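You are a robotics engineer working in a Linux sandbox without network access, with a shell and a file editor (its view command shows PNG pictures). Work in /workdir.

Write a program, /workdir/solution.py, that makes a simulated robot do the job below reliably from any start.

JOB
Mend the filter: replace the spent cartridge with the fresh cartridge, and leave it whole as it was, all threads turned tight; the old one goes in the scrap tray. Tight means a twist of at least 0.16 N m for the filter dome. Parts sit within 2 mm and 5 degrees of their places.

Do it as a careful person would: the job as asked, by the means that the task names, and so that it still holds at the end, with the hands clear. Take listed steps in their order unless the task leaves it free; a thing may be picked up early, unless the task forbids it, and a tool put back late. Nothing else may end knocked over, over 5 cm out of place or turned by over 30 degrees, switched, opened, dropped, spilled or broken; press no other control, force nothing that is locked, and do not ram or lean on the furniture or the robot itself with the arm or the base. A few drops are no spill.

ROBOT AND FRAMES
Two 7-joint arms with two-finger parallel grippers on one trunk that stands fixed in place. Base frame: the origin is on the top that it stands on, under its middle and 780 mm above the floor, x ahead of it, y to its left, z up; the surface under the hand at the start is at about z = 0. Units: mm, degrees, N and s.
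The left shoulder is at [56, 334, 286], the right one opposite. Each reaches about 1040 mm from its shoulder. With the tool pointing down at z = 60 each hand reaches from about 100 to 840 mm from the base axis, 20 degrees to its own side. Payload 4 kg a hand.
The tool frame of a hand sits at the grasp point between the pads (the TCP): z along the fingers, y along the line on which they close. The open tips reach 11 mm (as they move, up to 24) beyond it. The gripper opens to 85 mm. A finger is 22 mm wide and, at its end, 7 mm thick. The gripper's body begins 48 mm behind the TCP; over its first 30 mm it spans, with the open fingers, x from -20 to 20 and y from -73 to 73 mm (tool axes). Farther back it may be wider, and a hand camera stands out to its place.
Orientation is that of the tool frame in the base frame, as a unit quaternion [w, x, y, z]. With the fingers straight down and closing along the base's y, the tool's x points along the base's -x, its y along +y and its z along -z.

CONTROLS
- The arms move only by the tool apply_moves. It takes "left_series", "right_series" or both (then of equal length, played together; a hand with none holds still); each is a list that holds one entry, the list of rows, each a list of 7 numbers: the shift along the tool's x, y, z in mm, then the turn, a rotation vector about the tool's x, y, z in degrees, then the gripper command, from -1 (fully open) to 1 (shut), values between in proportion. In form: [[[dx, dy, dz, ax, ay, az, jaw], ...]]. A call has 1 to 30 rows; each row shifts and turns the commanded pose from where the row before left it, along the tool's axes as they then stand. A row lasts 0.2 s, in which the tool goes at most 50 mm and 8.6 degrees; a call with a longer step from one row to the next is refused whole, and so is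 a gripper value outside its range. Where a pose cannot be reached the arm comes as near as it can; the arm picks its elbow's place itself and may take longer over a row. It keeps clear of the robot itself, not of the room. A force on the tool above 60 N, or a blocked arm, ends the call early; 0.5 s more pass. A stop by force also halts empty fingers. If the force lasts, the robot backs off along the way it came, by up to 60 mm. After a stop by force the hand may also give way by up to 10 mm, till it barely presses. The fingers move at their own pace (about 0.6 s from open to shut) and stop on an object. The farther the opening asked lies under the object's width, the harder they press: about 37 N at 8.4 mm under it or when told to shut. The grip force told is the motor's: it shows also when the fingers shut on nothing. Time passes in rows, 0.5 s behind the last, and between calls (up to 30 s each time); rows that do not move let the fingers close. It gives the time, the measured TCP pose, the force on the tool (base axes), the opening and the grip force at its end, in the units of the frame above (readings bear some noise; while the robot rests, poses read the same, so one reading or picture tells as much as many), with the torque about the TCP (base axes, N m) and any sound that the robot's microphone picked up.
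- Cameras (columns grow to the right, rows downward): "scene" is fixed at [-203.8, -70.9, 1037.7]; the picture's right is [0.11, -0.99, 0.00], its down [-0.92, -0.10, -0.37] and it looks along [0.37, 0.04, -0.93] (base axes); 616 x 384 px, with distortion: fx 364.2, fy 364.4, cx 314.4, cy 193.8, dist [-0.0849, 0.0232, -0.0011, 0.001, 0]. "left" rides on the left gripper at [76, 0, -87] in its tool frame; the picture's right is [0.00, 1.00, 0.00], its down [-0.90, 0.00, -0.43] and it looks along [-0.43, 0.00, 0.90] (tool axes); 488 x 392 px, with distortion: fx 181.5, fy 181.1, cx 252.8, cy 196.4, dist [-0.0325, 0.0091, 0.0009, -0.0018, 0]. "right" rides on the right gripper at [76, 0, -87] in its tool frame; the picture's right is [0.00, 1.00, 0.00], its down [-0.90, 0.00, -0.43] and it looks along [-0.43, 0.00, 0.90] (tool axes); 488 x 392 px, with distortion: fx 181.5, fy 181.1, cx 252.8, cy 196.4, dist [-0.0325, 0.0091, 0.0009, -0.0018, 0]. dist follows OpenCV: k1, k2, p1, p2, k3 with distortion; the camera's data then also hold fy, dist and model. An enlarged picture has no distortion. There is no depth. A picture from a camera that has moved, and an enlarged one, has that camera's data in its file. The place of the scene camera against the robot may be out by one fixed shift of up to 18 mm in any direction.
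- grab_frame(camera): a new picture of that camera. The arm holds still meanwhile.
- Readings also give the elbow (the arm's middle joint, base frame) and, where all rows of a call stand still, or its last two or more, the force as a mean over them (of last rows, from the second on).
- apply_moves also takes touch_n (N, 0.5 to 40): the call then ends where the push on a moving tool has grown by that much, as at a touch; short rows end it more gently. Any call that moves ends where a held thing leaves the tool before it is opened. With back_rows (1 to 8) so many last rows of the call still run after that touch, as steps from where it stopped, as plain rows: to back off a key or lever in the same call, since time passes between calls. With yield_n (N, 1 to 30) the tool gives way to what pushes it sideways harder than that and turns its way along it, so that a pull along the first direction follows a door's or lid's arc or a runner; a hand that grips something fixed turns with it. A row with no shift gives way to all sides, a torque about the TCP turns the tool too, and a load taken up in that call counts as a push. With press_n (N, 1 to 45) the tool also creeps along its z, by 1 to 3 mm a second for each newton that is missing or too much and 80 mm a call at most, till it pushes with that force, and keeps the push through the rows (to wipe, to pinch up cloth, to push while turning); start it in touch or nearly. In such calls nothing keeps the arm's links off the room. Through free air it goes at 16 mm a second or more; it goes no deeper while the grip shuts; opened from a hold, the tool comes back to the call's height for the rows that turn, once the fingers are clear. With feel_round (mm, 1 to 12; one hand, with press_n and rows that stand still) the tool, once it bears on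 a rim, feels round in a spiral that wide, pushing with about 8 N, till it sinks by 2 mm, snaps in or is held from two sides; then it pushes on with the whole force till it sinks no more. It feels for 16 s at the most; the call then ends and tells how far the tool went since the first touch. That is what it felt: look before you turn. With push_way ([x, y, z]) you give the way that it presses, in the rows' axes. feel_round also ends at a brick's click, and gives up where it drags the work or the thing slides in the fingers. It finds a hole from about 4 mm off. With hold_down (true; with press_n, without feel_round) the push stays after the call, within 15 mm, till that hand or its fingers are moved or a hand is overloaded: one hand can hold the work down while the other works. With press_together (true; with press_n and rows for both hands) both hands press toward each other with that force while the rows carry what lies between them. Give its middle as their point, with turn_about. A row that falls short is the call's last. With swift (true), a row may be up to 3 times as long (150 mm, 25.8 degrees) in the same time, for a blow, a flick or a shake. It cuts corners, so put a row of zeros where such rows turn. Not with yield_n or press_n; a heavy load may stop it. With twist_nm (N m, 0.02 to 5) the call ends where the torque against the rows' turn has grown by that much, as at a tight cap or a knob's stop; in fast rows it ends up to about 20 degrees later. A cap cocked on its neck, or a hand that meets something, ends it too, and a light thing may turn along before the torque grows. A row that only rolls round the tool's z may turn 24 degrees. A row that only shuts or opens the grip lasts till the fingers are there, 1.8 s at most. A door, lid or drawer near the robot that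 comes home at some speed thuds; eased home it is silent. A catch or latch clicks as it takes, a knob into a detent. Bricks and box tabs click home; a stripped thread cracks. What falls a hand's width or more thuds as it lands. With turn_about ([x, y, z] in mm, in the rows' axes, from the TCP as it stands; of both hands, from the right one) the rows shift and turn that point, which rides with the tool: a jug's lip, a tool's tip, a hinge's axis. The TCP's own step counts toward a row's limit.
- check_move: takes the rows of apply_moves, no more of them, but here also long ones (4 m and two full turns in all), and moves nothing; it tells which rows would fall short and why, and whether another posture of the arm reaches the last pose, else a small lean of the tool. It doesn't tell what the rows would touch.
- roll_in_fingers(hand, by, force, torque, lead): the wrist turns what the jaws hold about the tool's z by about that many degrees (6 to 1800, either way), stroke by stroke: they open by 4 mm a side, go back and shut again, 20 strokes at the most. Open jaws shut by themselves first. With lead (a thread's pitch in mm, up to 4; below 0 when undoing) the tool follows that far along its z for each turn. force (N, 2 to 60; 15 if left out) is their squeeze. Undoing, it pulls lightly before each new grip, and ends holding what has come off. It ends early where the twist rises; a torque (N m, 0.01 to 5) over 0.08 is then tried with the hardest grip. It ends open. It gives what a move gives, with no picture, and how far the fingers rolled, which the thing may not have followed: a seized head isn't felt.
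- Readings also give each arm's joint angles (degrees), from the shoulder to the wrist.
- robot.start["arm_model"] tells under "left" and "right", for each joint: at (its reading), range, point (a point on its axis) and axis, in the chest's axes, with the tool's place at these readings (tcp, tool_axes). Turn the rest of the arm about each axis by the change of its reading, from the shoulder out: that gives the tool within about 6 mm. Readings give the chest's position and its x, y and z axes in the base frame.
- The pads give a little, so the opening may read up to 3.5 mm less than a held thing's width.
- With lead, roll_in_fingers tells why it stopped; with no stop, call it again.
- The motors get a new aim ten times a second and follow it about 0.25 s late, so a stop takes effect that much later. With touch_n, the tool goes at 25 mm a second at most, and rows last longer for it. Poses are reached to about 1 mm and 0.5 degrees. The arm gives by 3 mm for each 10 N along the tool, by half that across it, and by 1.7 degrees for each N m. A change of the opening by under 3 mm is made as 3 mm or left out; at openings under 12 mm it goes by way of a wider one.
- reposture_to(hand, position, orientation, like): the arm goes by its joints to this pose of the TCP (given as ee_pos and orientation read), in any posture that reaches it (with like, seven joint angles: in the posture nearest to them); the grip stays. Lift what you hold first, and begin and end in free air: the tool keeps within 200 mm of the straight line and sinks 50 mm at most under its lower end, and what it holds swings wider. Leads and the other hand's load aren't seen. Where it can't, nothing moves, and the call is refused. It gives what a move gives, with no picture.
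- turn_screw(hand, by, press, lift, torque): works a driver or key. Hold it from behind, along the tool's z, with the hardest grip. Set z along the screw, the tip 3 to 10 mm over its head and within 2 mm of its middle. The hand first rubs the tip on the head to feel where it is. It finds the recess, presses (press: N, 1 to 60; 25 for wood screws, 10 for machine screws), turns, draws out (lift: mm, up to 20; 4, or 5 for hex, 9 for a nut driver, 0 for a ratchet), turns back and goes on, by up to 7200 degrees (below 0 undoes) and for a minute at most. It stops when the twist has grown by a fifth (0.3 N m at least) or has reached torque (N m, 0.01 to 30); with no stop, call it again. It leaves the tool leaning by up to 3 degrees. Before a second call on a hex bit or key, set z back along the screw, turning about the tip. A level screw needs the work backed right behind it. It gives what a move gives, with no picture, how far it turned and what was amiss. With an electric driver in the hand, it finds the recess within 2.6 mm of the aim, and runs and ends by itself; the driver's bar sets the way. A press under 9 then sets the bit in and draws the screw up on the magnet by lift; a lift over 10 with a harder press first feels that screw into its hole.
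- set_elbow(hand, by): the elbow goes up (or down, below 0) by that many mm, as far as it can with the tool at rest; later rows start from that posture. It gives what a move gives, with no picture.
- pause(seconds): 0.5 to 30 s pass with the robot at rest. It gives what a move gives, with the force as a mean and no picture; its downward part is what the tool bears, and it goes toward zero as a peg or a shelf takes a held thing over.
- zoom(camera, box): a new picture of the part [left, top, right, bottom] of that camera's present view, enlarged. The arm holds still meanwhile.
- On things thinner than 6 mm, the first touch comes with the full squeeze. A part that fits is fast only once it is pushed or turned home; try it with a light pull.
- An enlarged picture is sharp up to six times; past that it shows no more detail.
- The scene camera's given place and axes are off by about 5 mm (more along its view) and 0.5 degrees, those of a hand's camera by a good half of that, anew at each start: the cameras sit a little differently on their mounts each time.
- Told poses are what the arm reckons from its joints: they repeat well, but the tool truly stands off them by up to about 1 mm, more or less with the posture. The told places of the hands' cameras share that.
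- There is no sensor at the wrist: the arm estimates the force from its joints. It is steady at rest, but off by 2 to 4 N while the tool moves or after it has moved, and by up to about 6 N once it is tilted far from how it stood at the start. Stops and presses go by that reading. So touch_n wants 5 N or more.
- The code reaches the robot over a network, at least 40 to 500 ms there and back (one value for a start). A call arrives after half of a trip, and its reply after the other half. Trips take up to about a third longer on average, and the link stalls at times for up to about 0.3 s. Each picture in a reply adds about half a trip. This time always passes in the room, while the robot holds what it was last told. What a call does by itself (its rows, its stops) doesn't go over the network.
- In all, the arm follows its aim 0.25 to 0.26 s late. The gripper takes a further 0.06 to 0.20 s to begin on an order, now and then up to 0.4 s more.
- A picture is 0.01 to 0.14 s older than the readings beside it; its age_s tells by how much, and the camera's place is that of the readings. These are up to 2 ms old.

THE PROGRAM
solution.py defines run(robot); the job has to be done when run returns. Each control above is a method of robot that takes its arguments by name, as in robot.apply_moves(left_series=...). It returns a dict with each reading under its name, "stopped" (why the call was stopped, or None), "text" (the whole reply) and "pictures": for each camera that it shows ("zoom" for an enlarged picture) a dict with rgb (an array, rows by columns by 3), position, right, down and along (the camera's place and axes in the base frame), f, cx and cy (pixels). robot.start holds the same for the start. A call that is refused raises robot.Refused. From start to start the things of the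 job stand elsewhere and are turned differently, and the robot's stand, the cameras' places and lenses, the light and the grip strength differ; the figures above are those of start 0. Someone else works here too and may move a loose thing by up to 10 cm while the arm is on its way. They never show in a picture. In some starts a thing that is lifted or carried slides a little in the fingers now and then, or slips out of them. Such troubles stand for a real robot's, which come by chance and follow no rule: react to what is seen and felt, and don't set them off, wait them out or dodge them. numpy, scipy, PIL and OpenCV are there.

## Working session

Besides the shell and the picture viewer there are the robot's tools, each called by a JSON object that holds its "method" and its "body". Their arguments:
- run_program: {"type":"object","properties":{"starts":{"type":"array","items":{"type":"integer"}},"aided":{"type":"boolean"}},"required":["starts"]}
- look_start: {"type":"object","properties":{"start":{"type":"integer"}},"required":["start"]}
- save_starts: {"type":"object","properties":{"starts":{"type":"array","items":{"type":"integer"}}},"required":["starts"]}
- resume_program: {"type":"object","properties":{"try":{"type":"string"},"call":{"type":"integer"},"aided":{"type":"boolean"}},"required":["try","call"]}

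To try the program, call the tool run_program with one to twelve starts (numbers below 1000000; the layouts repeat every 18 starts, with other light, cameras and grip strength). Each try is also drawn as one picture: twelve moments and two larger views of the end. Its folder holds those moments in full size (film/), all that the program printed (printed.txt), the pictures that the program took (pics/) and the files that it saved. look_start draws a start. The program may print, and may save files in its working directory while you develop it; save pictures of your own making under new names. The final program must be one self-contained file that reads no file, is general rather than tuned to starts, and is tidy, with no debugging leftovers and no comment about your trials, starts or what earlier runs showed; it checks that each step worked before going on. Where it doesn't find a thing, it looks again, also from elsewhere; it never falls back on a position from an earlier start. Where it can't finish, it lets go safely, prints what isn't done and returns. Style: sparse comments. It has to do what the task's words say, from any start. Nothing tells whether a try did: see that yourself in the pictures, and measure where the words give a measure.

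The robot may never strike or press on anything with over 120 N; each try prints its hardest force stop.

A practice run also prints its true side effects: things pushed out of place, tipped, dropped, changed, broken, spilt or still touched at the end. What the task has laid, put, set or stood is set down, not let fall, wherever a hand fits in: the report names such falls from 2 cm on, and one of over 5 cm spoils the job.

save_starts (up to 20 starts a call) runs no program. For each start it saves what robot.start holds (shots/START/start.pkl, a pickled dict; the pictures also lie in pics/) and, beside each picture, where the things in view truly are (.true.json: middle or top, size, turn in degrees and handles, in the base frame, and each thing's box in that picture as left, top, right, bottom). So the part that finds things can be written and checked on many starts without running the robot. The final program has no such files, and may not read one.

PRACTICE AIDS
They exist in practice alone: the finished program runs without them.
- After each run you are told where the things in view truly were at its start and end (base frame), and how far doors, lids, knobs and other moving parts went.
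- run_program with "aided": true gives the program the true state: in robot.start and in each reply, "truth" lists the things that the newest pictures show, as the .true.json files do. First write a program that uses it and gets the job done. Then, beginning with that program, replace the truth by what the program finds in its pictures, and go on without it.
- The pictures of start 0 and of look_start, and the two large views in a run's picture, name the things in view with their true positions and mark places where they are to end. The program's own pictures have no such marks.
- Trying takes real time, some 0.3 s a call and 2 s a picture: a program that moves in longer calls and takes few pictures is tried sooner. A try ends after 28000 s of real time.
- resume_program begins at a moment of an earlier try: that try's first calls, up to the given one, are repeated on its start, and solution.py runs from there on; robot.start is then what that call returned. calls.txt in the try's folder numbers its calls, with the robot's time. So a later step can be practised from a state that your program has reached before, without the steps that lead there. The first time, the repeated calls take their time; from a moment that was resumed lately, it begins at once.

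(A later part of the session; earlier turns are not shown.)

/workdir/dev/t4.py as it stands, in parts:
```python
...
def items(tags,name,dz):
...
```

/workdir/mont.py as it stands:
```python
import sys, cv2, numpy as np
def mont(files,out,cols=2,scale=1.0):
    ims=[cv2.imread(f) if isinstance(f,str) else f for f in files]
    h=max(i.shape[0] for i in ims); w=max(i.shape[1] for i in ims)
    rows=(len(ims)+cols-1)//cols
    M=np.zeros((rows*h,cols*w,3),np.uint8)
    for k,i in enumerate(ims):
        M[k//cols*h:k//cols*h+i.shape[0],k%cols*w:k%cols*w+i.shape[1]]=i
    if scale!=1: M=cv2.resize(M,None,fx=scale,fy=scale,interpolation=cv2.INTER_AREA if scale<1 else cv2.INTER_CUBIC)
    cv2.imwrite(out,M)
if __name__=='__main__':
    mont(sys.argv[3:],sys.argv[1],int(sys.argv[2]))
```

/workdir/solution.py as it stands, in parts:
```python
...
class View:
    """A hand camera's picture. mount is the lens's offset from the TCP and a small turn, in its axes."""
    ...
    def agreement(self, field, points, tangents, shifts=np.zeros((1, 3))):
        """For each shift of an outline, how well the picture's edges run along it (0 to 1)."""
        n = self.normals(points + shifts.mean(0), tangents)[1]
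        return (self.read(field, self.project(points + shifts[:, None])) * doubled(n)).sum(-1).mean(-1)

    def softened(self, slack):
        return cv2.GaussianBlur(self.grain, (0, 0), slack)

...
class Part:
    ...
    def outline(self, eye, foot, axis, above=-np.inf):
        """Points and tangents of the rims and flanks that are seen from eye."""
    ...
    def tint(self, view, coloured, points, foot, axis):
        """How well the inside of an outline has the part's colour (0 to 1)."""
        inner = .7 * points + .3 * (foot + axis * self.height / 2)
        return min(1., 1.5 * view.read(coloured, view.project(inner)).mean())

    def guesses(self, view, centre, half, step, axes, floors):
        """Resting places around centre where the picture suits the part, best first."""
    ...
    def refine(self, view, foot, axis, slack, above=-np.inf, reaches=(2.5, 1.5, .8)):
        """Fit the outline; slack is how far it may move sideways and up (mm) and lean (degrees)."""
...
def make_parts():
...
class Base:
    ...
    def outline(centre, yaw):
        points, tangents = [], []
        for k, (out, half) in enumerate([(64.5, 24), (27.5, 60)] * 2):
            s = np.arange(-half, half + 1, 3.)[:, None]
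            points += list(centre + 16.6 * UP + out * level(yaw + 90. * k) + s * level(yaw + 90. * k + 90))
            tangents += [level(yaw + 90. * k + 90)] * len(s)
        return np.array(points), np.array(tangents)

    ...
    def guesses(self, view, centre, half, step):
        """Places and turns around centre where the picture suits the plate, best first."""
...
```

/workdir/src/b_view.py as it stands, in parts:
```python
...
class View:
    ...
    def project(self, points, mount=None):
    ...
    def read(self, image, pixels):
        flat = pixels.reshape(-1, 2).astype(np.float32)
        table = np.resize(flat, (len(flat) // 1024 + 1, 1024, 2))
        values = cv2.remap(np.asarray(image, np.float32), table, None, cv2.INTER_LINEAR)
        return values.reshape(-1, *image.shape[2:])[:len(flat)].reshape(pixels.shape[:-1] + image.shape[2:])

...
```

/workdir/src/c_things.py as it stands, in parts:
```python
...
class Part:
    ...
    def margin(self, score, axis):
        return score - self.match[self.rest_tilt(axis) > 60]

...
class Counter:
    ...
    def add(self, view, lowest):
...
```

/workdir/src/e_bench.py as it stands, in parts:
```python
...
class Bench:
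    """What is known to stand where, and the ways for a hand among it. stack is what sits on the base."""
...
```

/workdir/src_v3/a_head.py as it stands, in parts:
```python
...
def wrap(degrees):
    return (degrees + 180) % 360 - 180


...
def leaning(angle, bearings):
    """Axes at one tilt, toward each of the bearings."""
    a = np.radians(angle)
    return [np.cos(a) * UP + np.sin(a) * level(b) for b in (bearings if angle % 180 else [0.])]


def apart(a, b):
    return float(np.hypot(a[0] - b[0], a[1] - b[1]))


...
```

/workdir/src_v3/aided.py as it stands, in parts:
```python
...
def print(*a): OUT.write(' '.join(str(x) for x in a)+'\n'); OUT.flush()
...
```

View /workdir/m1.png

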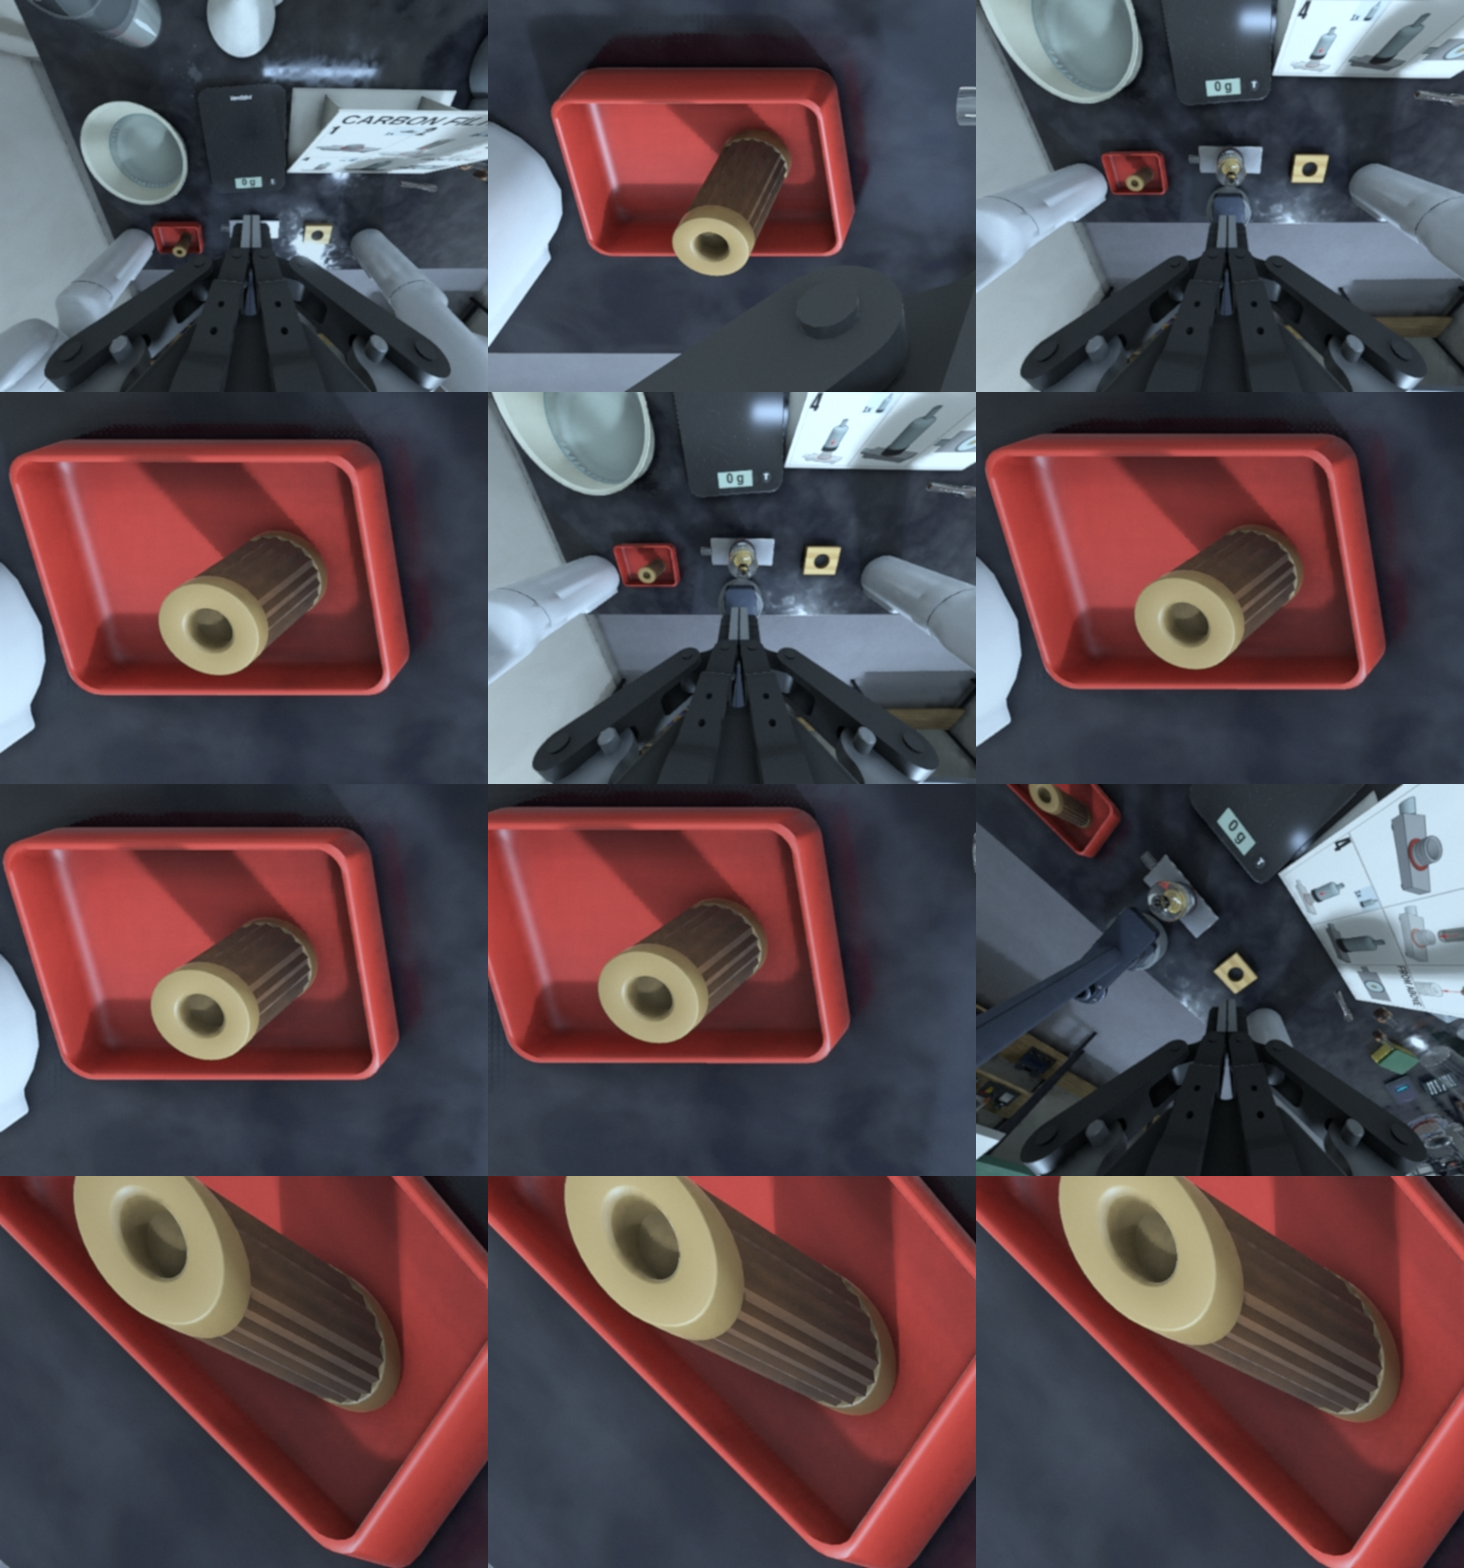

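```bash
cd /workdir && cat > dev/t40.py <<'E'
import sys,json,glob,cv2,numpy as np
sys.path.insert(0,'/workdir')
import solution as S
def load(f):
    p=json.load(open(f[:-4]+'.json')); p['rgb']=cv2.imread(f)[...,::-1].copy(); return p
def view(f):
    p=load(f); return S.View(p,np.array(p['position'],float),np.zeros(6))
if __name__=='__main__':
    v=view('/workdir/runs/034_start58/pics/819_zoom.png')
    for n,(x,y) in dict(cap=(180,235),cap2=(240,235),pleat=(260,180),pleat2=(290,200),tray=(130,130),counter=(300,350)).items(): print(n,v.hsv[y,x].round(2))
    part=S.make_parts()[2]
    for f in ['769','819','812','835']:
        v=view(f'/workdir/runs/034_start58/pics/{f}_zoom.png')
        g=part.guesses(v,np.array([83,182,35.]),9,1.2,[S.UP],lambda _:(4,))[0]
        s,foot,ax=part.refine(v,g[1],g[2],(10,.5,.3))
        pts,t=part.outline(v.eye,foot,ax)
        print(f,round(s,2),foot.round(1),'edge',v.agreement(v.softened(.7),pts,t).round(2),'tint',round(part.tint(v,part.colour(v),pts,foot,ax),2))
E
python dev/t40.py
```

```text
cap [51.39  0.21  0.73]
cap2 [49.2   0.27  0.7 ]
pleat [21.31  0.31  0.27]
pleat2 [21.78  0.27  0.29]
tray [0.82 0.59 0.75]
counter [221.67   0.31   0.25]
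769 0.35 [ 80.5 179.7   3.8] edge [0.78] tint 0.44
819 0.38 [ 80.1 179.6   3.9] edge [0.78] tint 0.49
812 0.71 [ 83.3 180.2   3.9] edge [0.81] tint 0.87
835 0.33 [ 81.3 175.    3.9] edge [0.56] tint 0.59
```

```bash
cd /workdir && ls shots | tr '\n' ' '; echo; ls runs | tr '\n' ' '; python mont.py m1.png 4 runs/034_start58/pics/000_left.png runs/034_start58/pics/000_right.png runs/034_start6[0-4]/pics/000_left.png runs/034_start6[0-4]/pics/000_right.png && python -c "
import cv2; i=cv2.imread('m1.png'); cv2.imwrite('m1.png',cv2.resize(i,None,fx=.7,fy=.7,interpolation=cv2.INTER_AREA))"
```

```text
0 1 10 11 12 13 14 15 16 17 2 3 4 5 6 7 8 9 
002_start1 003_start13 003_start14 004_start14 005_start14 006_start14 007_start14 008_start14 009_start14 010_start14 011_start14 012_start14 013_start2 014_start2 014_start3 015_start15 015_start17 015_start3 015_start4 015_start6 015_start8 016_start18 016_start19 016_start23 016_start25 016_start27 016_start28 016_start29 016_start30 016_start31 016_start32 016_start34 016_start35 017_start19 017_start2 017_start25 018_start19 019_start19 020_start0 020_start15 020_start2 020_start32 020_start6 020_start8 021_start32 022_start32 023_start32 024_start10 024_start11 024_start17 024_start25 024_start3 024_start30 024_start32 024_start4 024_start9 025_start12 025_start14 025_start16 025_start17 025_start6 025_start7 026_start12 026_start13 026_start14 026_start16 026_start17 026_start5 026_start6 026_start7 027_start0 027_start1 027_start12 027_start14 027_start17 027_start3 027_start4 027_start7 028_start13 028_start16 028_start5 028_start6 028_start7 029_start13 029_start38 029_start44 029_start45 029_start46 029_start47 029_start51 030_start45 030_start51 031_start40 031_start45 031_start47 032_start40 032_start45 032_start47 033_start52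 033_start53 033_start54 033_start55 033_start56 033_start57 034_start58 034_start59 034_start60 034_start61 034_start62 034_start63 034_start64 034_start65 034_start66 034_start67 034_start68 034_start69 
```

View /workdir/m1.png

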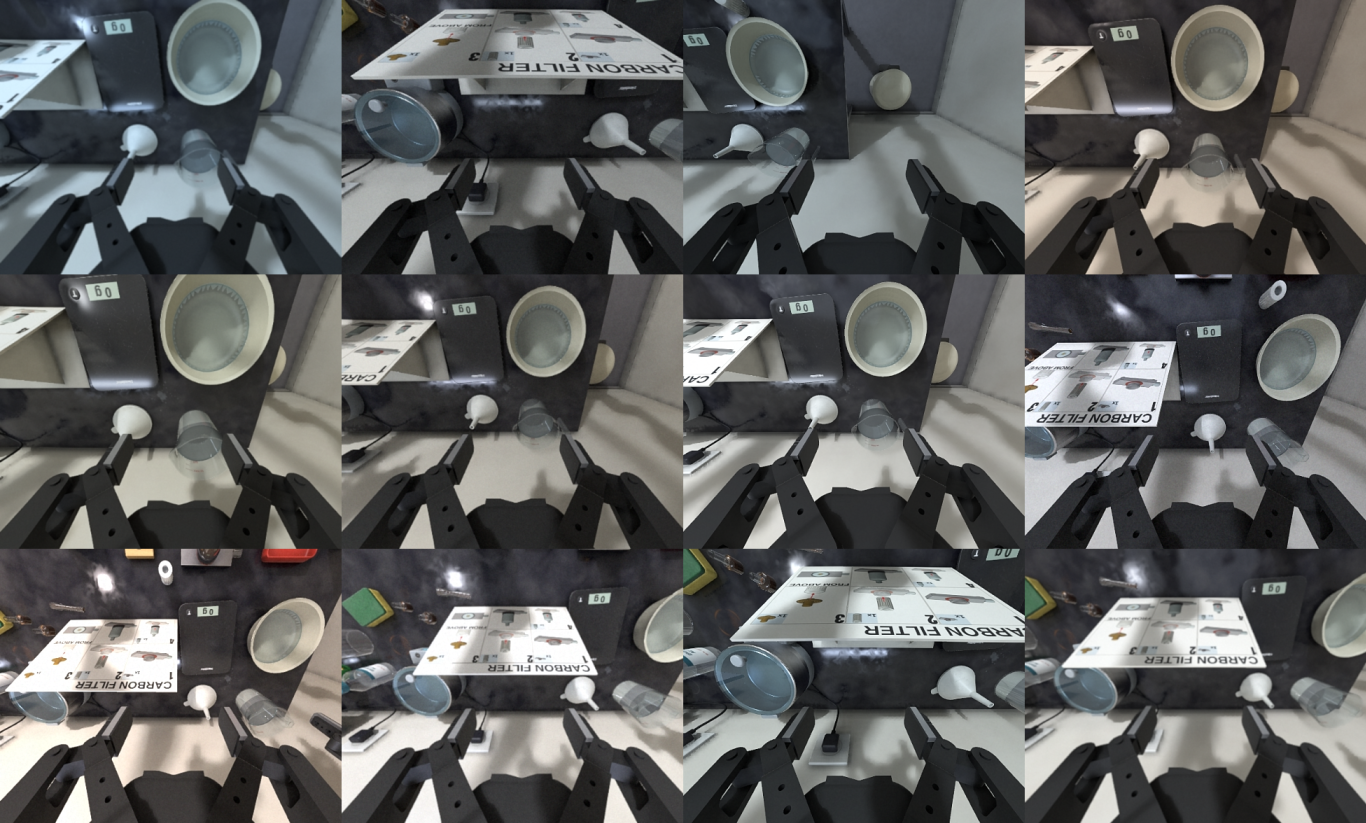

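```bash
cd /workdir && cat > dev/t41.py <<'E'
import sys,json,glob,cv2,numpy as np,re,pickle
from t40 import *
rows=[];seen=set()
def chroma(c): c=np.log(np.asarray(c,float)+1); return np.array([c[...,0]-c[...,1],c[...,2]-c[...,1]]).T
for r in sorted(glob.glob('/workdir/runs/0[1-3]*'),reverse=True):
    n=int(r.split('start')[1])
    for side in('left','right'):
        if (n,side) in seen: continue
        fs=sorted(glob.glob(f'{r}/pics/*_{side}.png'),key=lambda f:int(f.split('/')[-1].split('_')[0]))
        for f in fs[1:]:
            p=json.load(open(f[:-4]+'.json'))
            if np.linalg.norm(np.array(p['position'])-[206,0,387])<25: break
        else: continue
        if 'dist' not in p: continue
        seen.add((n,side))
        v=view(f); s=load(fs[0])['rgb'].astype(float)
        body=np.median(s[-45:-10,215:290].reshape(-1,3),0); body=s[-45:-10,215:290].reshape(-1,3).mean(0)
        body2=v.rgb[-45:-10,215:290].reshape(-1,3).mean(0)
        ok=(s.max(-1)<245)&(s.min(-1)>25)
        gw=np.median(chroma(s[ok]),0)
        ok=(v.rgb.max(-1)<245)&(v.rgb.min(-1)>25); gw2=np.median(chroma(v.rgb[ok]),0)
        stand=np.median(v.read(v.rgb,v.project(np.array([[97+a,-175+b,18.] for a in(-18,18) for b in(-18,18)]))),0)
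        col=np.median(v.read(v.rgb,v.project(np.array([[60+30,sg*(330-25),z] for sg in (-1,1) for z in(60,100,140.)]))),0)
        rows.append((n,side,body,chroma(body),chroma(body2),gw,gw2,chroma(stand),chroma(col),f))
pickle.dump(rows,open('/workdir/dev/wb.pkl','wb'))
print(len(rows))
A={k:np.array([r[i] for r in rows]) for i,k in enumerate(['n','side','bodyrgb','body','body2','gw','gw2','stand','col'])}
for k in ['body','body2','gw','gw2','stand','col']: print(k,'mean',A[k].mean(0).round(3),'sd',A[k].std(0).round(3),'min',A[k].min(0).round(2),'max',A[k].max(0).round(2))
for t in('stand','col'):
    for k in ['body','body2','gw','gw2']:
        d=A[t]-A[k]; print(t,'-',k,'sd',d.std(0).round(3),'mad',np.median(np.abs(d-np.median(d,0)),0).round(3),'slope',[round(np.polyfit(A[k][:,j],A[t][:,j],1)[0],2) for j in(0,1)])
print(A['bodyrgb'].min(0),A['bodyrgb'].max(0))
for r in rows:
    if r[0] in(58,60,61): print(r[0],r[1],*[np.round(x,2) for x in r[2:9]])
E
cd dev && python t41.py
```

```text
93
body mean [0.013 0.004] sd [0.049 0.047] min [-0.16 -0.13] max [0.13 0.13]
body2 mean [0.011 0.002] sd [0.047 0.037] min [-0.17 -0.09] max [0.13 0.12]
gw mean [ 0.022 -0.019] sd [0.043 0.042] min [-0.13 -0.14] max [0.12 0.08]
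gw2 mean [0.022 0.008] sd [0.043 0.037] min [-0.13 -0.09] max [0.13 0.11]
stand mean [ 0.169 -0.347] sd [0.044 0.055] min [-0.01 -0.47] max [0.27 0.  ]
col mean [0.022 0.006] sd [0.041 0.032] min [-0.13 -0.07] max [0.13 0.09]
stand - body sd [0.024 0.043] mad [0.011 0.009] slope [np.float64(0.77), np.float64(0.76)]
stand - body2 sd [0.022 0.044] mad [0.008 0.01 ] slope [np.float64(0.81), np.float64(0.92)]
stand - gw sd [0.021 0.043] mad [0.007 0.009] slope [np.float64(0.89), np.float64(0.83)]
stand - gw2 sd [0.021 0.042] mad [0.007 0.01 ] slope [np.float64(0.89), np.float64(0.97)]
col - body sd [0.014 0.02 ] mad [0.008 0.014] slope [np.float64(0.81), np.float64(0.65)]
col - body2 sd [0.01  0.008] mad [0.007 0.006] slope [np.float64(0.86), np.float64(0.86)]
col - gw sd [0.009 0.017] mad [0.006 0.01 ] slope [np.float64(0.93), np.float64(0.72)]
col - gw2 sd [0.008 0.009] mad [0.005 0.007] slope [np.float64(0.93), np.float64(0.85)]
[21.4792381  20.11238095 19.39695238] [60.5832381  56.88990476 57.24266667]
61 right [60.58 56.89 55.56] [ 0.06 -0.02] [ 0.06 -0.01] [ 0.07 -0.02] [ 0.07 -0.01] [ 0.2  -0.38] [0.07 0.  ]
60 right [39.9  40.96 44.27] [-0.03  0.08] [-0.02  0.06] [-0.01  0.04] [-0.01  0.06] [ 0.15 -0.3 ] [-0.01  0.05]
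58 left [33.87 39.9  45.38] [-0.16  0.13] [-0.17  0.12] [-0.13  0.08] [-0.13  0.11] [ 0.03 -0.24] [-0.13  0.09]
58 right [31.37 32.96 34.83] [-0.05  0.05] [-0.04  0.03] [-0.03  0.01] [-0.02  0.04] [ 0.13 -0.32] [-0.01  0.03]
```

```bash
cd /workdir && ls runs/*/log.pkl | wc -l; sed -n 1,40p dev/t24.py | head -60
```

```text
80
import os; os.environ['OMP_NUM_THREADS']='1'; os.environ['OPENBLAS_NUM_THREADS']='1'
from t14 import *
import copy, multiprocessing as mp
cv2.setNumThreads(1)
J=job('026_start5',int(sys.argv[3]) if len(sys.argv)>3 else 5)
def chain(case):
    name,x,y,ang,b=case
    j=copy.deepcopy(J); j.fresh.known=False
    j.spent.place(np.array([83,183,4.]))
    j.stack={'dome':[j.fresh,j.screen],'screen':[j.fresh],'fresh':[],'spent':[]}[name]; j.restack()
    if name!='dome': j.dome.place(np.array([177,95,0.]) if apart((x,y),(177,95))>85 else np.array([187,-95,0.]))
    if name in('fresh','spent'): j.screen.place(np.array([197,-25,0.]) if apart((x,y),(197,-25))>70 else np.array([57,90,0.]))
    part=getattr(j,name); axis=leaning(ang,[b])[0]
    part.place(np.array([x,y,part.lift(axis)])-axis*[1,1,0]*part.height/2,axis)
    pts=np.array([np.r_[part.foot+h*axis,0,0,0] for h in np.linspace(part.radius*.5,part.height-part.radius*.5,4)])
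    if clearances(pts,np.array([[0,0,0,part.radius]]),j.posts(part)[np.arange(len(j.posts(part)))!=len(j.posts(part))-len(FIXTURES)])[0].min()<-3 or J.counter.room(pts).min()<part.radius-8: return None
    s=''; G0=TRAY if name=='spent' else SEAT
    for _ in range(5):
        a=part.rest_tilt(part.axis); done=None
        for dbt,goal in product((False,True),[G0]*(G0==TRAY or a<40)+[ASIDE]+[CLEAR]*(a>0)):
            o=cheapest((ps[0][0],arm,ps) for arm in j.arms for ps in [[p for p in j.plans(arm,part,goal) if (p[0]>DOUBT)==dbt]] if ps)
            for c,arm,ps in o:
                for _,g,load,rest in ps[:15]:
                    if next(j.routes(arm,plumb((117,-5),290,0),j.hover(g,part),None),None) and next(j.routes(arm,j.raised(g,load),j.raised(rest,load),load),None):
                        done=c,arm,g,load,rest; break
                if done: break
            if done: break
        if not done: return case,False,s+' NONE'
        c,arm,g,load,rest=done
        s+=f' {goal}:{arm.side[0]}{c:.0f} {g[4]:.0f}>{rest[4]:.0f}'+(f'({rest[0]:.0f},{rest[1]:.0f})' if goal in(ASIDE,CLEAR) else '')
        if goal==G0: return case,True,s
        f,ax=load.at(rest); ang=part.rest_tilt(ax) if tilt(ax)>60 or goal==CLEAR else 0; ax=leaning(ang,[bearing(ax)])[0]
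        part.place(np.r_[f[:2],part.lift(ax)],ax); part.laid_at+=[part.middle*[1,1,0]]*(goal==CLEAR)
    return case,False,s+' LOOP'
if __name__=='__main__':
    rng=np.random.default_rng(0); name,ang=sys.argv[1],int(sys.argv[2])
    cases=[(name,int(rng.uniform(0,250) if ang else rng.uniform(-40,290)),int(rng.uniform(-280,190) if ang else rng.uniform(-330,250)),ang,int(rng.uniform(0,360))) for _ in range(int(os.environ.get('N',60)))]
    with mp.Pool(os.cpu_count()) as p: res=[r for r in p.map(chain,cases,1) if r]
    print(name,ang,sum(r[1] for r in res),'of',len(res))
    for r in res:
```

```bash
cd /workdir && cat > dev/t42.py <<'E'
import os; os.environ['OMP_NUM_THREADS']='1'
import sys,glob,pickle,cv2,numpy as np
sys.path.insert(0,'/workdir'); import solution as S
NAME={'brass screen':1,'spent cartridge':2,'fresh cartridge':3}; P=S.make_parts()
out=[]
for f in sorted(glob.glob('/workdir/runs/0[123]*/log.pkl')):
    r=os.path.dirname(f)
    try: L=pickle.load(open(f,'rb'))
    except Exception as e: print(r,e); continue
    body={s:cv2.imread(f'{r}/pics/000_{s}.png')[...,::-1][-45:-10,215:290].reshape(-1,3).mean(0) for s in('left','right')}
    for e in L:
        if not e['tag'].endswith('sight') or not e['args']: continue
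        for name,k in NAME.items():
            t=e['truth'].get(name); part=P[k]
            if not t or t.get('tilt') or abs(e['args'][1]-(.45*part.height+22))>.1 or np.linalg.norm(np.array(t['centre'])-e['args'][0])>6: continue
            p=dict(e['pic']); p['rgb']=cv2.imdecode(p['rgb'],1)
            v=S.View(p,e['pose'][:3],e['mount']); foot=np.array(t['centre'],float)-S.UP*part.height/2
            seated=S.apart(foot,(117,-5))<8
            pts,tg=part.outline(v.eye,foot,S.UP,39 if seated else -np.inf)
            inner=.7*pts+.3*(foot+S.UP*part.height/2)
            out.append(dict(run=r.split('/')[-1],side=e['side'],name=name,seated=seated,tag=e['tag'],body=body[e['side']],rgb=v.read(cv2.GaussianBlur(v.rgb,(0,0),.8),v.project(inner))))
pickle.dump(out,open('/workdir/dev/cols.pkl','wb')); print(len(out))
E
python dev/t42.py
```

```text
652
```

```bash
cd /workdir && cat > dev/t43.py <<'E'
import pickle,cv2,numpy as np,sys
sys.path.insert(0,'/workdir'); import solution as S
D=pickle.load(open('/workdir/dev/cols.pkl','rb'))
class V: pass
def hsv(rgb): v=V(); v.hsv=cv2.cvtColor((rgb/255).astype(np.float32)[None],cv2.COLOR_RGB2HSV)[0]; return v
for name,fn in (('spent cartridge',S.brown),('brass screen',S.brass),('fresh cartridge',S.white)):
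    for seated in (False,True):
        d=[e for e in D if e['name']==name and e['seated']==seated]
        for wb in (0,.8):
            H=[hsv(e['rgb']*(e['body'].mean()/e['body'])**wb) for e in d]
            fr=np.array([fn(h).mean() for h in H]); a=np.vstack([h.hsv for h in H])
            print(f'{name:16} seated {seated!s:5} wb {wb} n {len(d)} frac pct',np.percentile(fr,[0,2,10,50]).round(2),'hue',np.percentile(S.wrap(a[:,0]),[2,10,50,90,98]).round(),'sat',np.percentile(a[:,1],[2,10,50,90,98]).round(2),'val',np.percentile(a[:,2],[2,10,50]).round(2))
E
python dev/t43.py
```

```text
spent cartridge  seated False wb 0 n 86 frac pct [0.74 0.74 0.94 1.  ] hue [13. 16. 33. 38. 41.] sat [0.22 0.31 0.44 0.54 0.61] val [0.2  0.24 0.46]
spent cartridge  seated False wb 0.8 n 86 frac pct [0.92 0.93 0.98 1.  ] hue [14. 17. 34. 37. 38.] sat [0.25 0.32 0.43 0.54 0.6 ] val [0.2  0.24 0.46]
spent cartridge  seated True  wb 0 n 75 frac pct [0.71 0.88 0.95 1.  ] hue [23. 30. 35. 41. 42.] sat [0.23 0.29 0.42 0.57 0.78] val [0.18 0.25 0.6 ]
spent cartridge  seated True  wb 0.8 n 75 frac pct [0.83 0.95 0.96 1.  ] hue [24. 33. 35. 42. 43.] sat [0.26 0.31 0.41 0.55 0.76] val [0.18 0.25 0.59]
brass screen     seated False wb 0 n 138 frac pct [0.61 0.66 0.77 0.91] hue [32. 36. 41. 48. 61.] sat [0.02 0.34 0.58 0.92 0.96] val [0.28 0.41 0.69]
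brass screen     seated False wb 0.8 n 138 frac pct [0.68 0.69 0.8  0.89] hue [35. 37. 42. 47. 66.] sat [0.05 0.35 0.58 0.92 0.96] val [0.28 0.41 0.69]
brass screen     seated True  wb 0 n 141 frac pct [0.55 0.76 0.84 0.91] hue [34. 36. 41. 48. 60.] sat [0.03 0.34 0.57 0.93 0.96] val [0.29 0.38 0.65]
brass screen     seated True  wb 0.8 n 141 frac pct [0.76 0.78 0.83 0.89] hue [36. 37. 42. 46. 67.] sat [0.06 0.34 0.56 0.92 0.96] val [0.29 0.38 0.64]
fresh cartridge  seated False wb 0 n 125 frac pct [0.49 0.85 0.96 1.  ] hue [-175. -160.   26.  123.  174.] sat [0.   0.   0.03 0.1  0.15] val [0.37 0.49 0.82]
fresh cartridge  seated False wb 0.8 n 125 frac pct [0.48 0.84 0.96 1.  ] hue [-175. -162.   45.  151.  175.] sat [0.01 0.02 0.04 0.08 0.11] val [0.37 0.49 0.81]
fresh cartridge  seated True  wb 0 n 87 frac pct [0.8  0.91 0.94 0.97] hue [-174. -160. -129.  114.  174.] sat [0.   0.   0.03 0.08 0.12] val [0.34 0.46 0.86]
fresh cartridge  seated True  wb 0.8 n 87 frac pct [0.73 0.9  0.93 0.97] hue [-176. -168.   65.  158.  177.] sat [0.01 0.01 0.03 0.05 0.09] val [0.34 0.45 0.86]
```

```bash
cd /workdir && P=runs/034_start64; awk '{if ($2-p>6) print $0, " gap", $2-p; p=$2}' $P/calls.txt | head -40; ls $P/pics/*_left.png $P/pics/*_right.png | xargs -n1 basename | sort -n | tr '\n' ' '; grep -n check_move $P/calls.txt | awk -F: '{if ($1==p+1) c++; else {if (c>2) print s, c; c=1; s=$2}; p=$1}'
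```

```text
2 8.7 s reposture_to  gap 7.4
4 22.2 s reposture_to  gap 12.1
50 92.5 s pause  gap 12.9
334 517.1 s pause  gap 12.5
351 548.4 s pause  gap 13.5
361 566.1 s reposture_to  gap 6.3
387 608.8 s apply_moves  gap 6.8
000_left.png 000_right.png 011_right.png 052_right.png 232_right.png 282_right.png 367_right.png 385_right.png 781_left.png 
```

View /workdir/runs/034_start64/film.png

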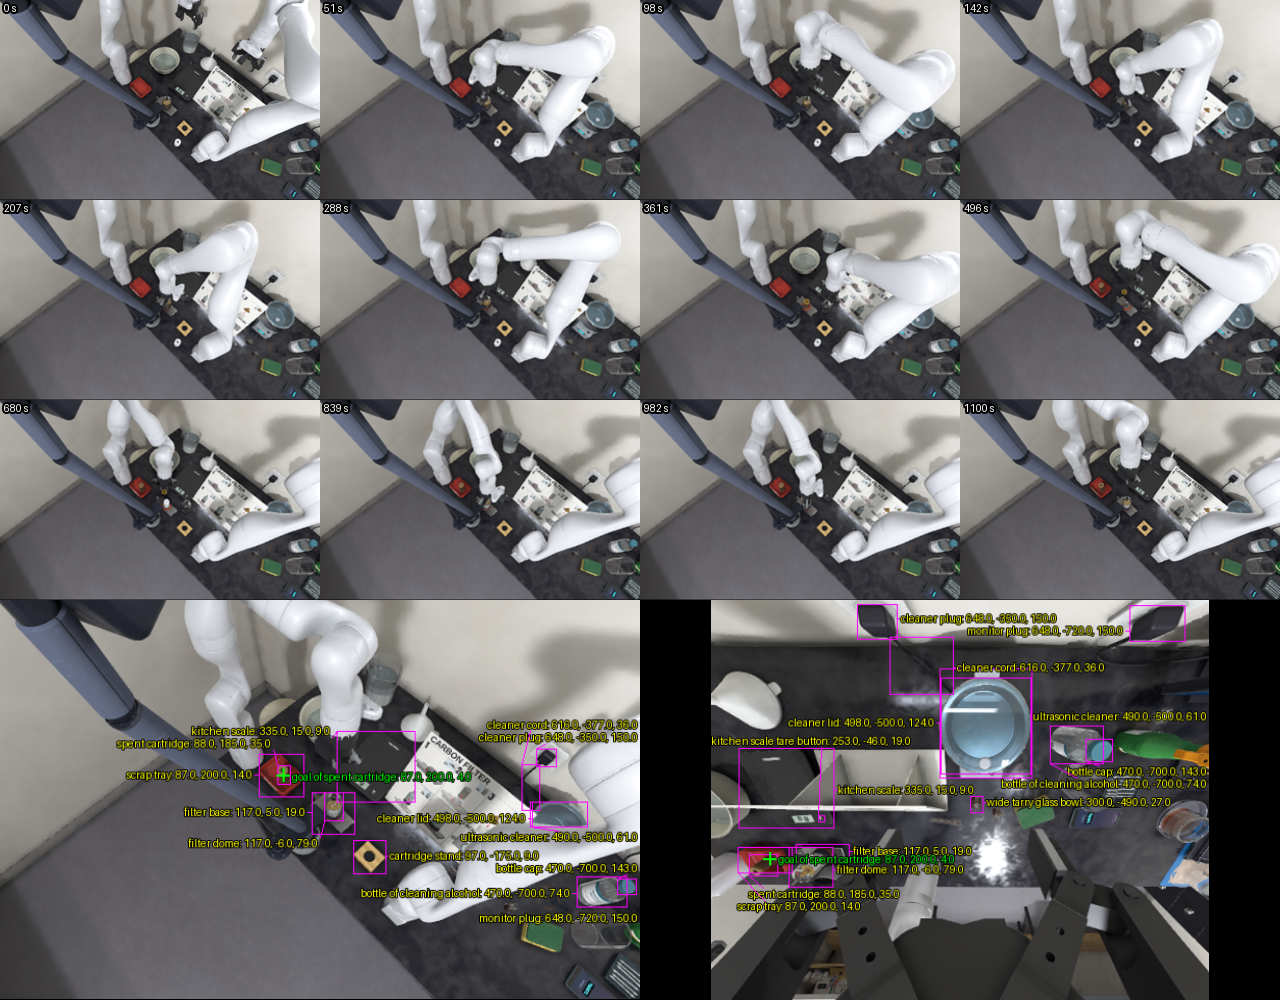

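```bash
cd /workdir && P=runs/034_start64/pics; F=$(ls $P/*.png | awk -F/ '{split($NF,a,"_"); n=a[1]+0; if ((n>=52 && n<62)||(n>=360 && n<392)) print}'); echo $F | xargs -n1 basename | tr '\n' ' '; python mont.py m1.png 4 $F;  python -c "
import cv2; i=cv2.imread('m1.png'); cv2.imwrite('m1.png',cv2.resize(i,None,fx=.75,fy=.75,interpolation=cv2.INTER_AREA))"; sed -n '46,58p;326,362p' runs/034_start64/calls.txt | tr '\n' ';'
```

```text
052_right.png 055_zoom.png 057_zoom.png 059_zoom.png 361_zoom.png 367_right.png 369_zoom.png 371_zoom.png 373_zoom.png 375_zoom.png 377_zoom.png 379_zoom.png 385_right.png 387_zoom.png 389_zoom.png 391_zoom.png 46 77.2 s pause;47 77.5 s zoom;48 79.3 s pause;49 79.6 s zoom;50 92.5 s pause;51 92.8 s zoom;52 94.5 s pause;53 95.0 s zoom;54 96.8 s pause;55 97.1 s zoom;56 97.9 s check_move;57 99.0 s apply_moves;58 100.8 s apply_moves;326 497.1 s pause;327 497.5 s grab_frame;328 499.7 s pause;329 500.1 s zoom;330 501.9 s pause;331 502.2 s zoom;332 504.3 s pause;333 504.6 s zoom;334 517.1 s pause;335 517.4 s zoom;336 519.2 s pause;337 519.5 s zoom;338 521.3 s pause;339 521.7 s zoom;340 522.5 s check_move;341 525.3 s apply_moves;342 526.3 s apply_moves;343 527.6 s pause;344 527.9 s grab_frame;345 530.0 s pause;346 530.3 s zoom;347 532.2 s pause;348 532.5 s zoom;349 534.5 s pause;350 534.9 s zoom;351 548.4 s pause;352 548.7 s zoom;353 550.6 s pause;354 551.0 s zoom;355 553.1 s pause;356 553.5 s zoom;357 554.7 s check_move;358 555.7 s apply_moves;359 558.2 s apply_moves;360 559.8 s apply_moves;361 566.1 s reposture_to;362 567.1 s apply_moves;
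```

View /workdir/m1.png

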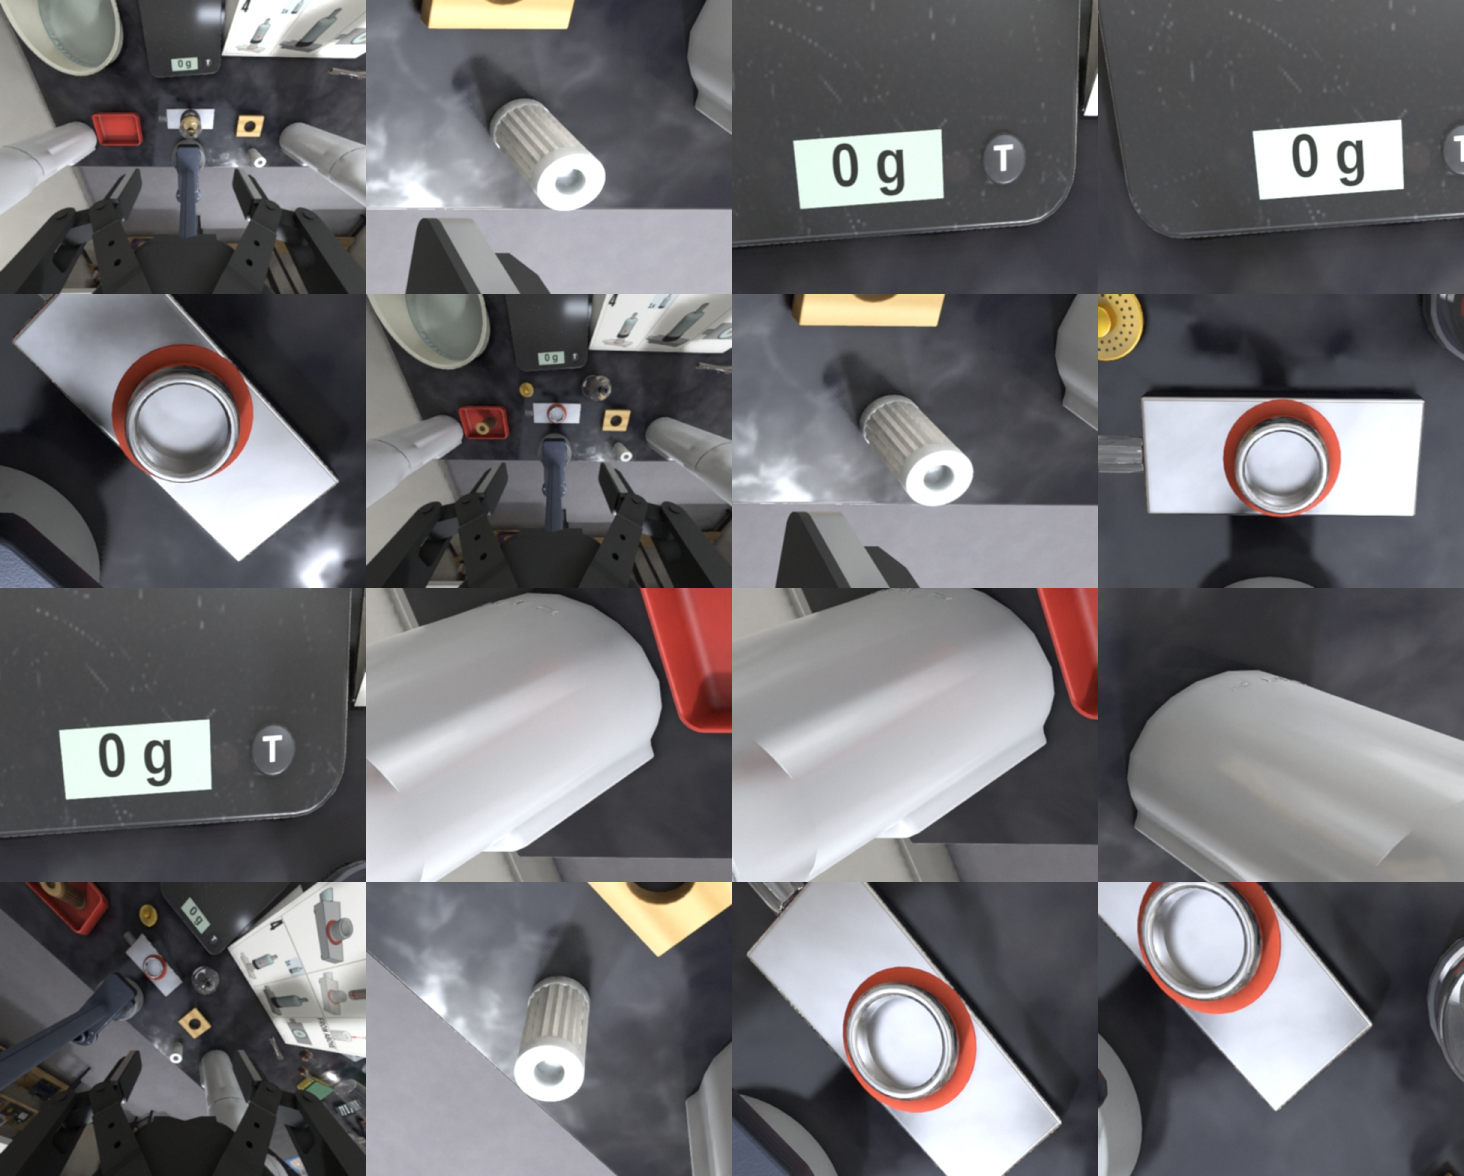

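```bash
cd /workdir && cat > dev/t44.py <<'E'
from t40 import *
import types
P='/workdir/runs/034_start64/pics/'
J=S.Bench(); J.base.centre=np.array([117,-5,0.]); 
def ray_mid(v,z):
    p=v.picture; h,w=v.rgb.shape[:2]
    d=v.told@np.array([(w/2-p['cx'])/p['f'],(h/2-p['cy'])/p['f'],1]); return v.eye+d*(z-v.eye[2])/d[2]
part=J.fresh
for f in sys.argv[1:]:
    v=view(P+f+'_zoom.png')
    for ang,z in((0,31),(90,16)):
      for floor in (0,18):
        m=ray_mid(v,z+floor)
        gs=part.guesses(v,m,9,1.2,S.leaning(ang,np.arange(0,360,10.)),lambda _:(floor,))
        if not gs: continue
        g=gs[0]; s,foot,ax=part.refine(v,g[1],g[2],(10,.5,.3)); pts,t=part.outline(v.eye,foot,ax)
        print(f,ang,floor,'margin',round(part.margin(s,ax),2),(foot+ax*31).round(),'edge',v.agreement(v.softened(.7),pts,t).round(2),'tint',round(part.tint(v,part.colour(v),pts,foot,ax),2))
E
cd dev; ls ../runs/034_start64/pics | grep png | sort -n | awk -F_ '$1>50 && $1<72'; python t44.py 055 057 059 369 387
```

```text
052_right.png
055_zoom.png
057_zoom.png
059_zoom.png
062_zoom.png
064_zoom.png
066_zoom.png
055 0 0 margin 0.11 [   3. -201.   31.] edge [0.63] tint 1.0
055 0 18 margin -0.07 [  14. -189.   49.] edge [0.45] tint 1.0
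055 90 0 margin -0.14 [  -6. -210.   16.] edge [0.31] tint 1.0
055 90 18 margin -0.12 [   5. -198.   34.] edge [0.33] tint 1.0
057 0 0 margin -0.32 [245. -10.  31.] edge [0.2] tint 1.0
057 0 18 margin -0.43 [245.  -1.  49.] edge [0.09] tint 1.0
057 90 0 margin -0.35 [254.  -4.  16.] edge [0.46] tint 0.22
057 90 18 margin -0.32 [254.  -2.  34.] edge [0.35] tint 0.36
059 0 0 margin -0.31 [243.  29.  31.] edge [0.21] tint 1.0
059 0 18 margin -0.4 [236.  21.  49.] edge [0.13] tint 0.93
059 90 0 margin -0.3 [249.  27.  16.] edge [0.26] tint 0.59
059 90 18 margin -0.36 [252.  23.  34.] edge [0.4] tint 0.22
369 0 0 margin 0.2 [   3. -201.   31.] edge [0.72] tint 1.0
369 0 18 margin -0.04 [  14. -189.   49.] edge [0.48] tint 1.0
369 90 0 margin -0.1 [  -6. -211.   16.] edge [0.35] tint 1.0
369 90 18 margin -0.13 [   6. -199.   34.] edge [0.32] tint 1.0
387 0 0 margin 0.19 [   2. -203.   31.] edge [0.71] tint 1.0
387 0 18 margin -0.1 [  13. -193.   49.] edge [0.42] tint 1.0
387 90 0 margin 0.04 [ -13. -196.   16.] edge [0.49] tint 1.0
387 90 18 margin 0.07 [  -4. -188.   34.] edge [0.52] tint 1.0
```

```bash
cd /workdir/dev; python t44.py 062 064 066; cd ..; P=runs/034_start64/pics; python mont.py m1.png 3 $P/062_zoom.png $P/064_zoom.png $P/066_zoom.png
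```

```text
062 0 0 margin -0.45 [ 50. 328.  31.] edge [0.07] tint 1.0
062 0 18 margin -0.45 [ 57. 311.  49.] edge [0.07] tint 1.0
062 90 0 margin 0.15 [ 29. 334.  16.] edge [0.6] tint 1.0
062 90 18 margin 0.15 [ 32. 329.  34.] edge [0.6] tint 1.0
064 0 0 margin -0.42 [135.  45.  31.] edge [0.1] tint 1.0
064 0 18 margin -0.43 [138.  42.  49.] edge [0.09] tint 1.0
064 90 0 margin 0.03 [134.  51.  16.] edge [0.48] tint 1.0
064 90 18 margin -0.0 [137.  50.  34.] edge [0.45] tint 1.0
066 0 0 margin -0.46 [ 43. 346.  31.] edge [0.06] tint 1.0
066 0 18 margin -0.45 [ 51. 327.  49.] edge [0.07] tint 1.0
066 90 0 margin 0.14 [ 24. 343.  16.] edge [0.59] tint 1.0
066 90 18 margin 0.15 [ 31. 331.  34.] edge [0.6] tint 1.0
```

View /workdir/m1.png

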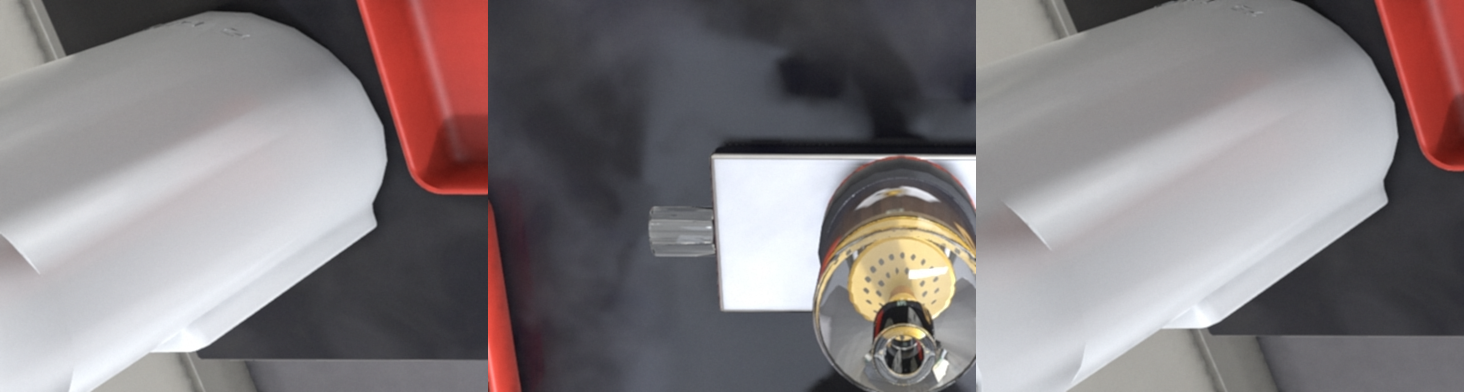

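```bash
cd /workdir && cat > dev/ends.py <<'E'
import sys,glob,json,cv2,numpy as np
sys.path.insert(0,'/workdir'); from mont import mont
ims=[]
for r in sorted(sum((glob.glob(f'/workdir/runs/{a}_*') for a in sys.argv[1:]),[])):
    fs=sorted(glob.glob(r+'/pics/*_zoom.png'),key=lambda f:int(f.split('/')[-1].split('_')[0]))
    for f in fs[::-1]:
        p=json.load(open(f[:-4]+'.json'))
        if p['position'][2]<215 and np.hypot(p['position'][0]-117,p['position'][1]+5)<90: break
    i=cv2.imread(f)[110:,100:390]; i=cv2.resize(i,None,fx=.8,fy=.8,interpolation=cv2.INTER_AREA).copy()
    cv2.putText(i,r.split('start')[1],(4,18),0,.6,(0,255,255),2); ims.append(i)
mont(ims,'/workdir/m1.png',6)
E
python dev/ends.py 033 034
```

```text
(no output)
```

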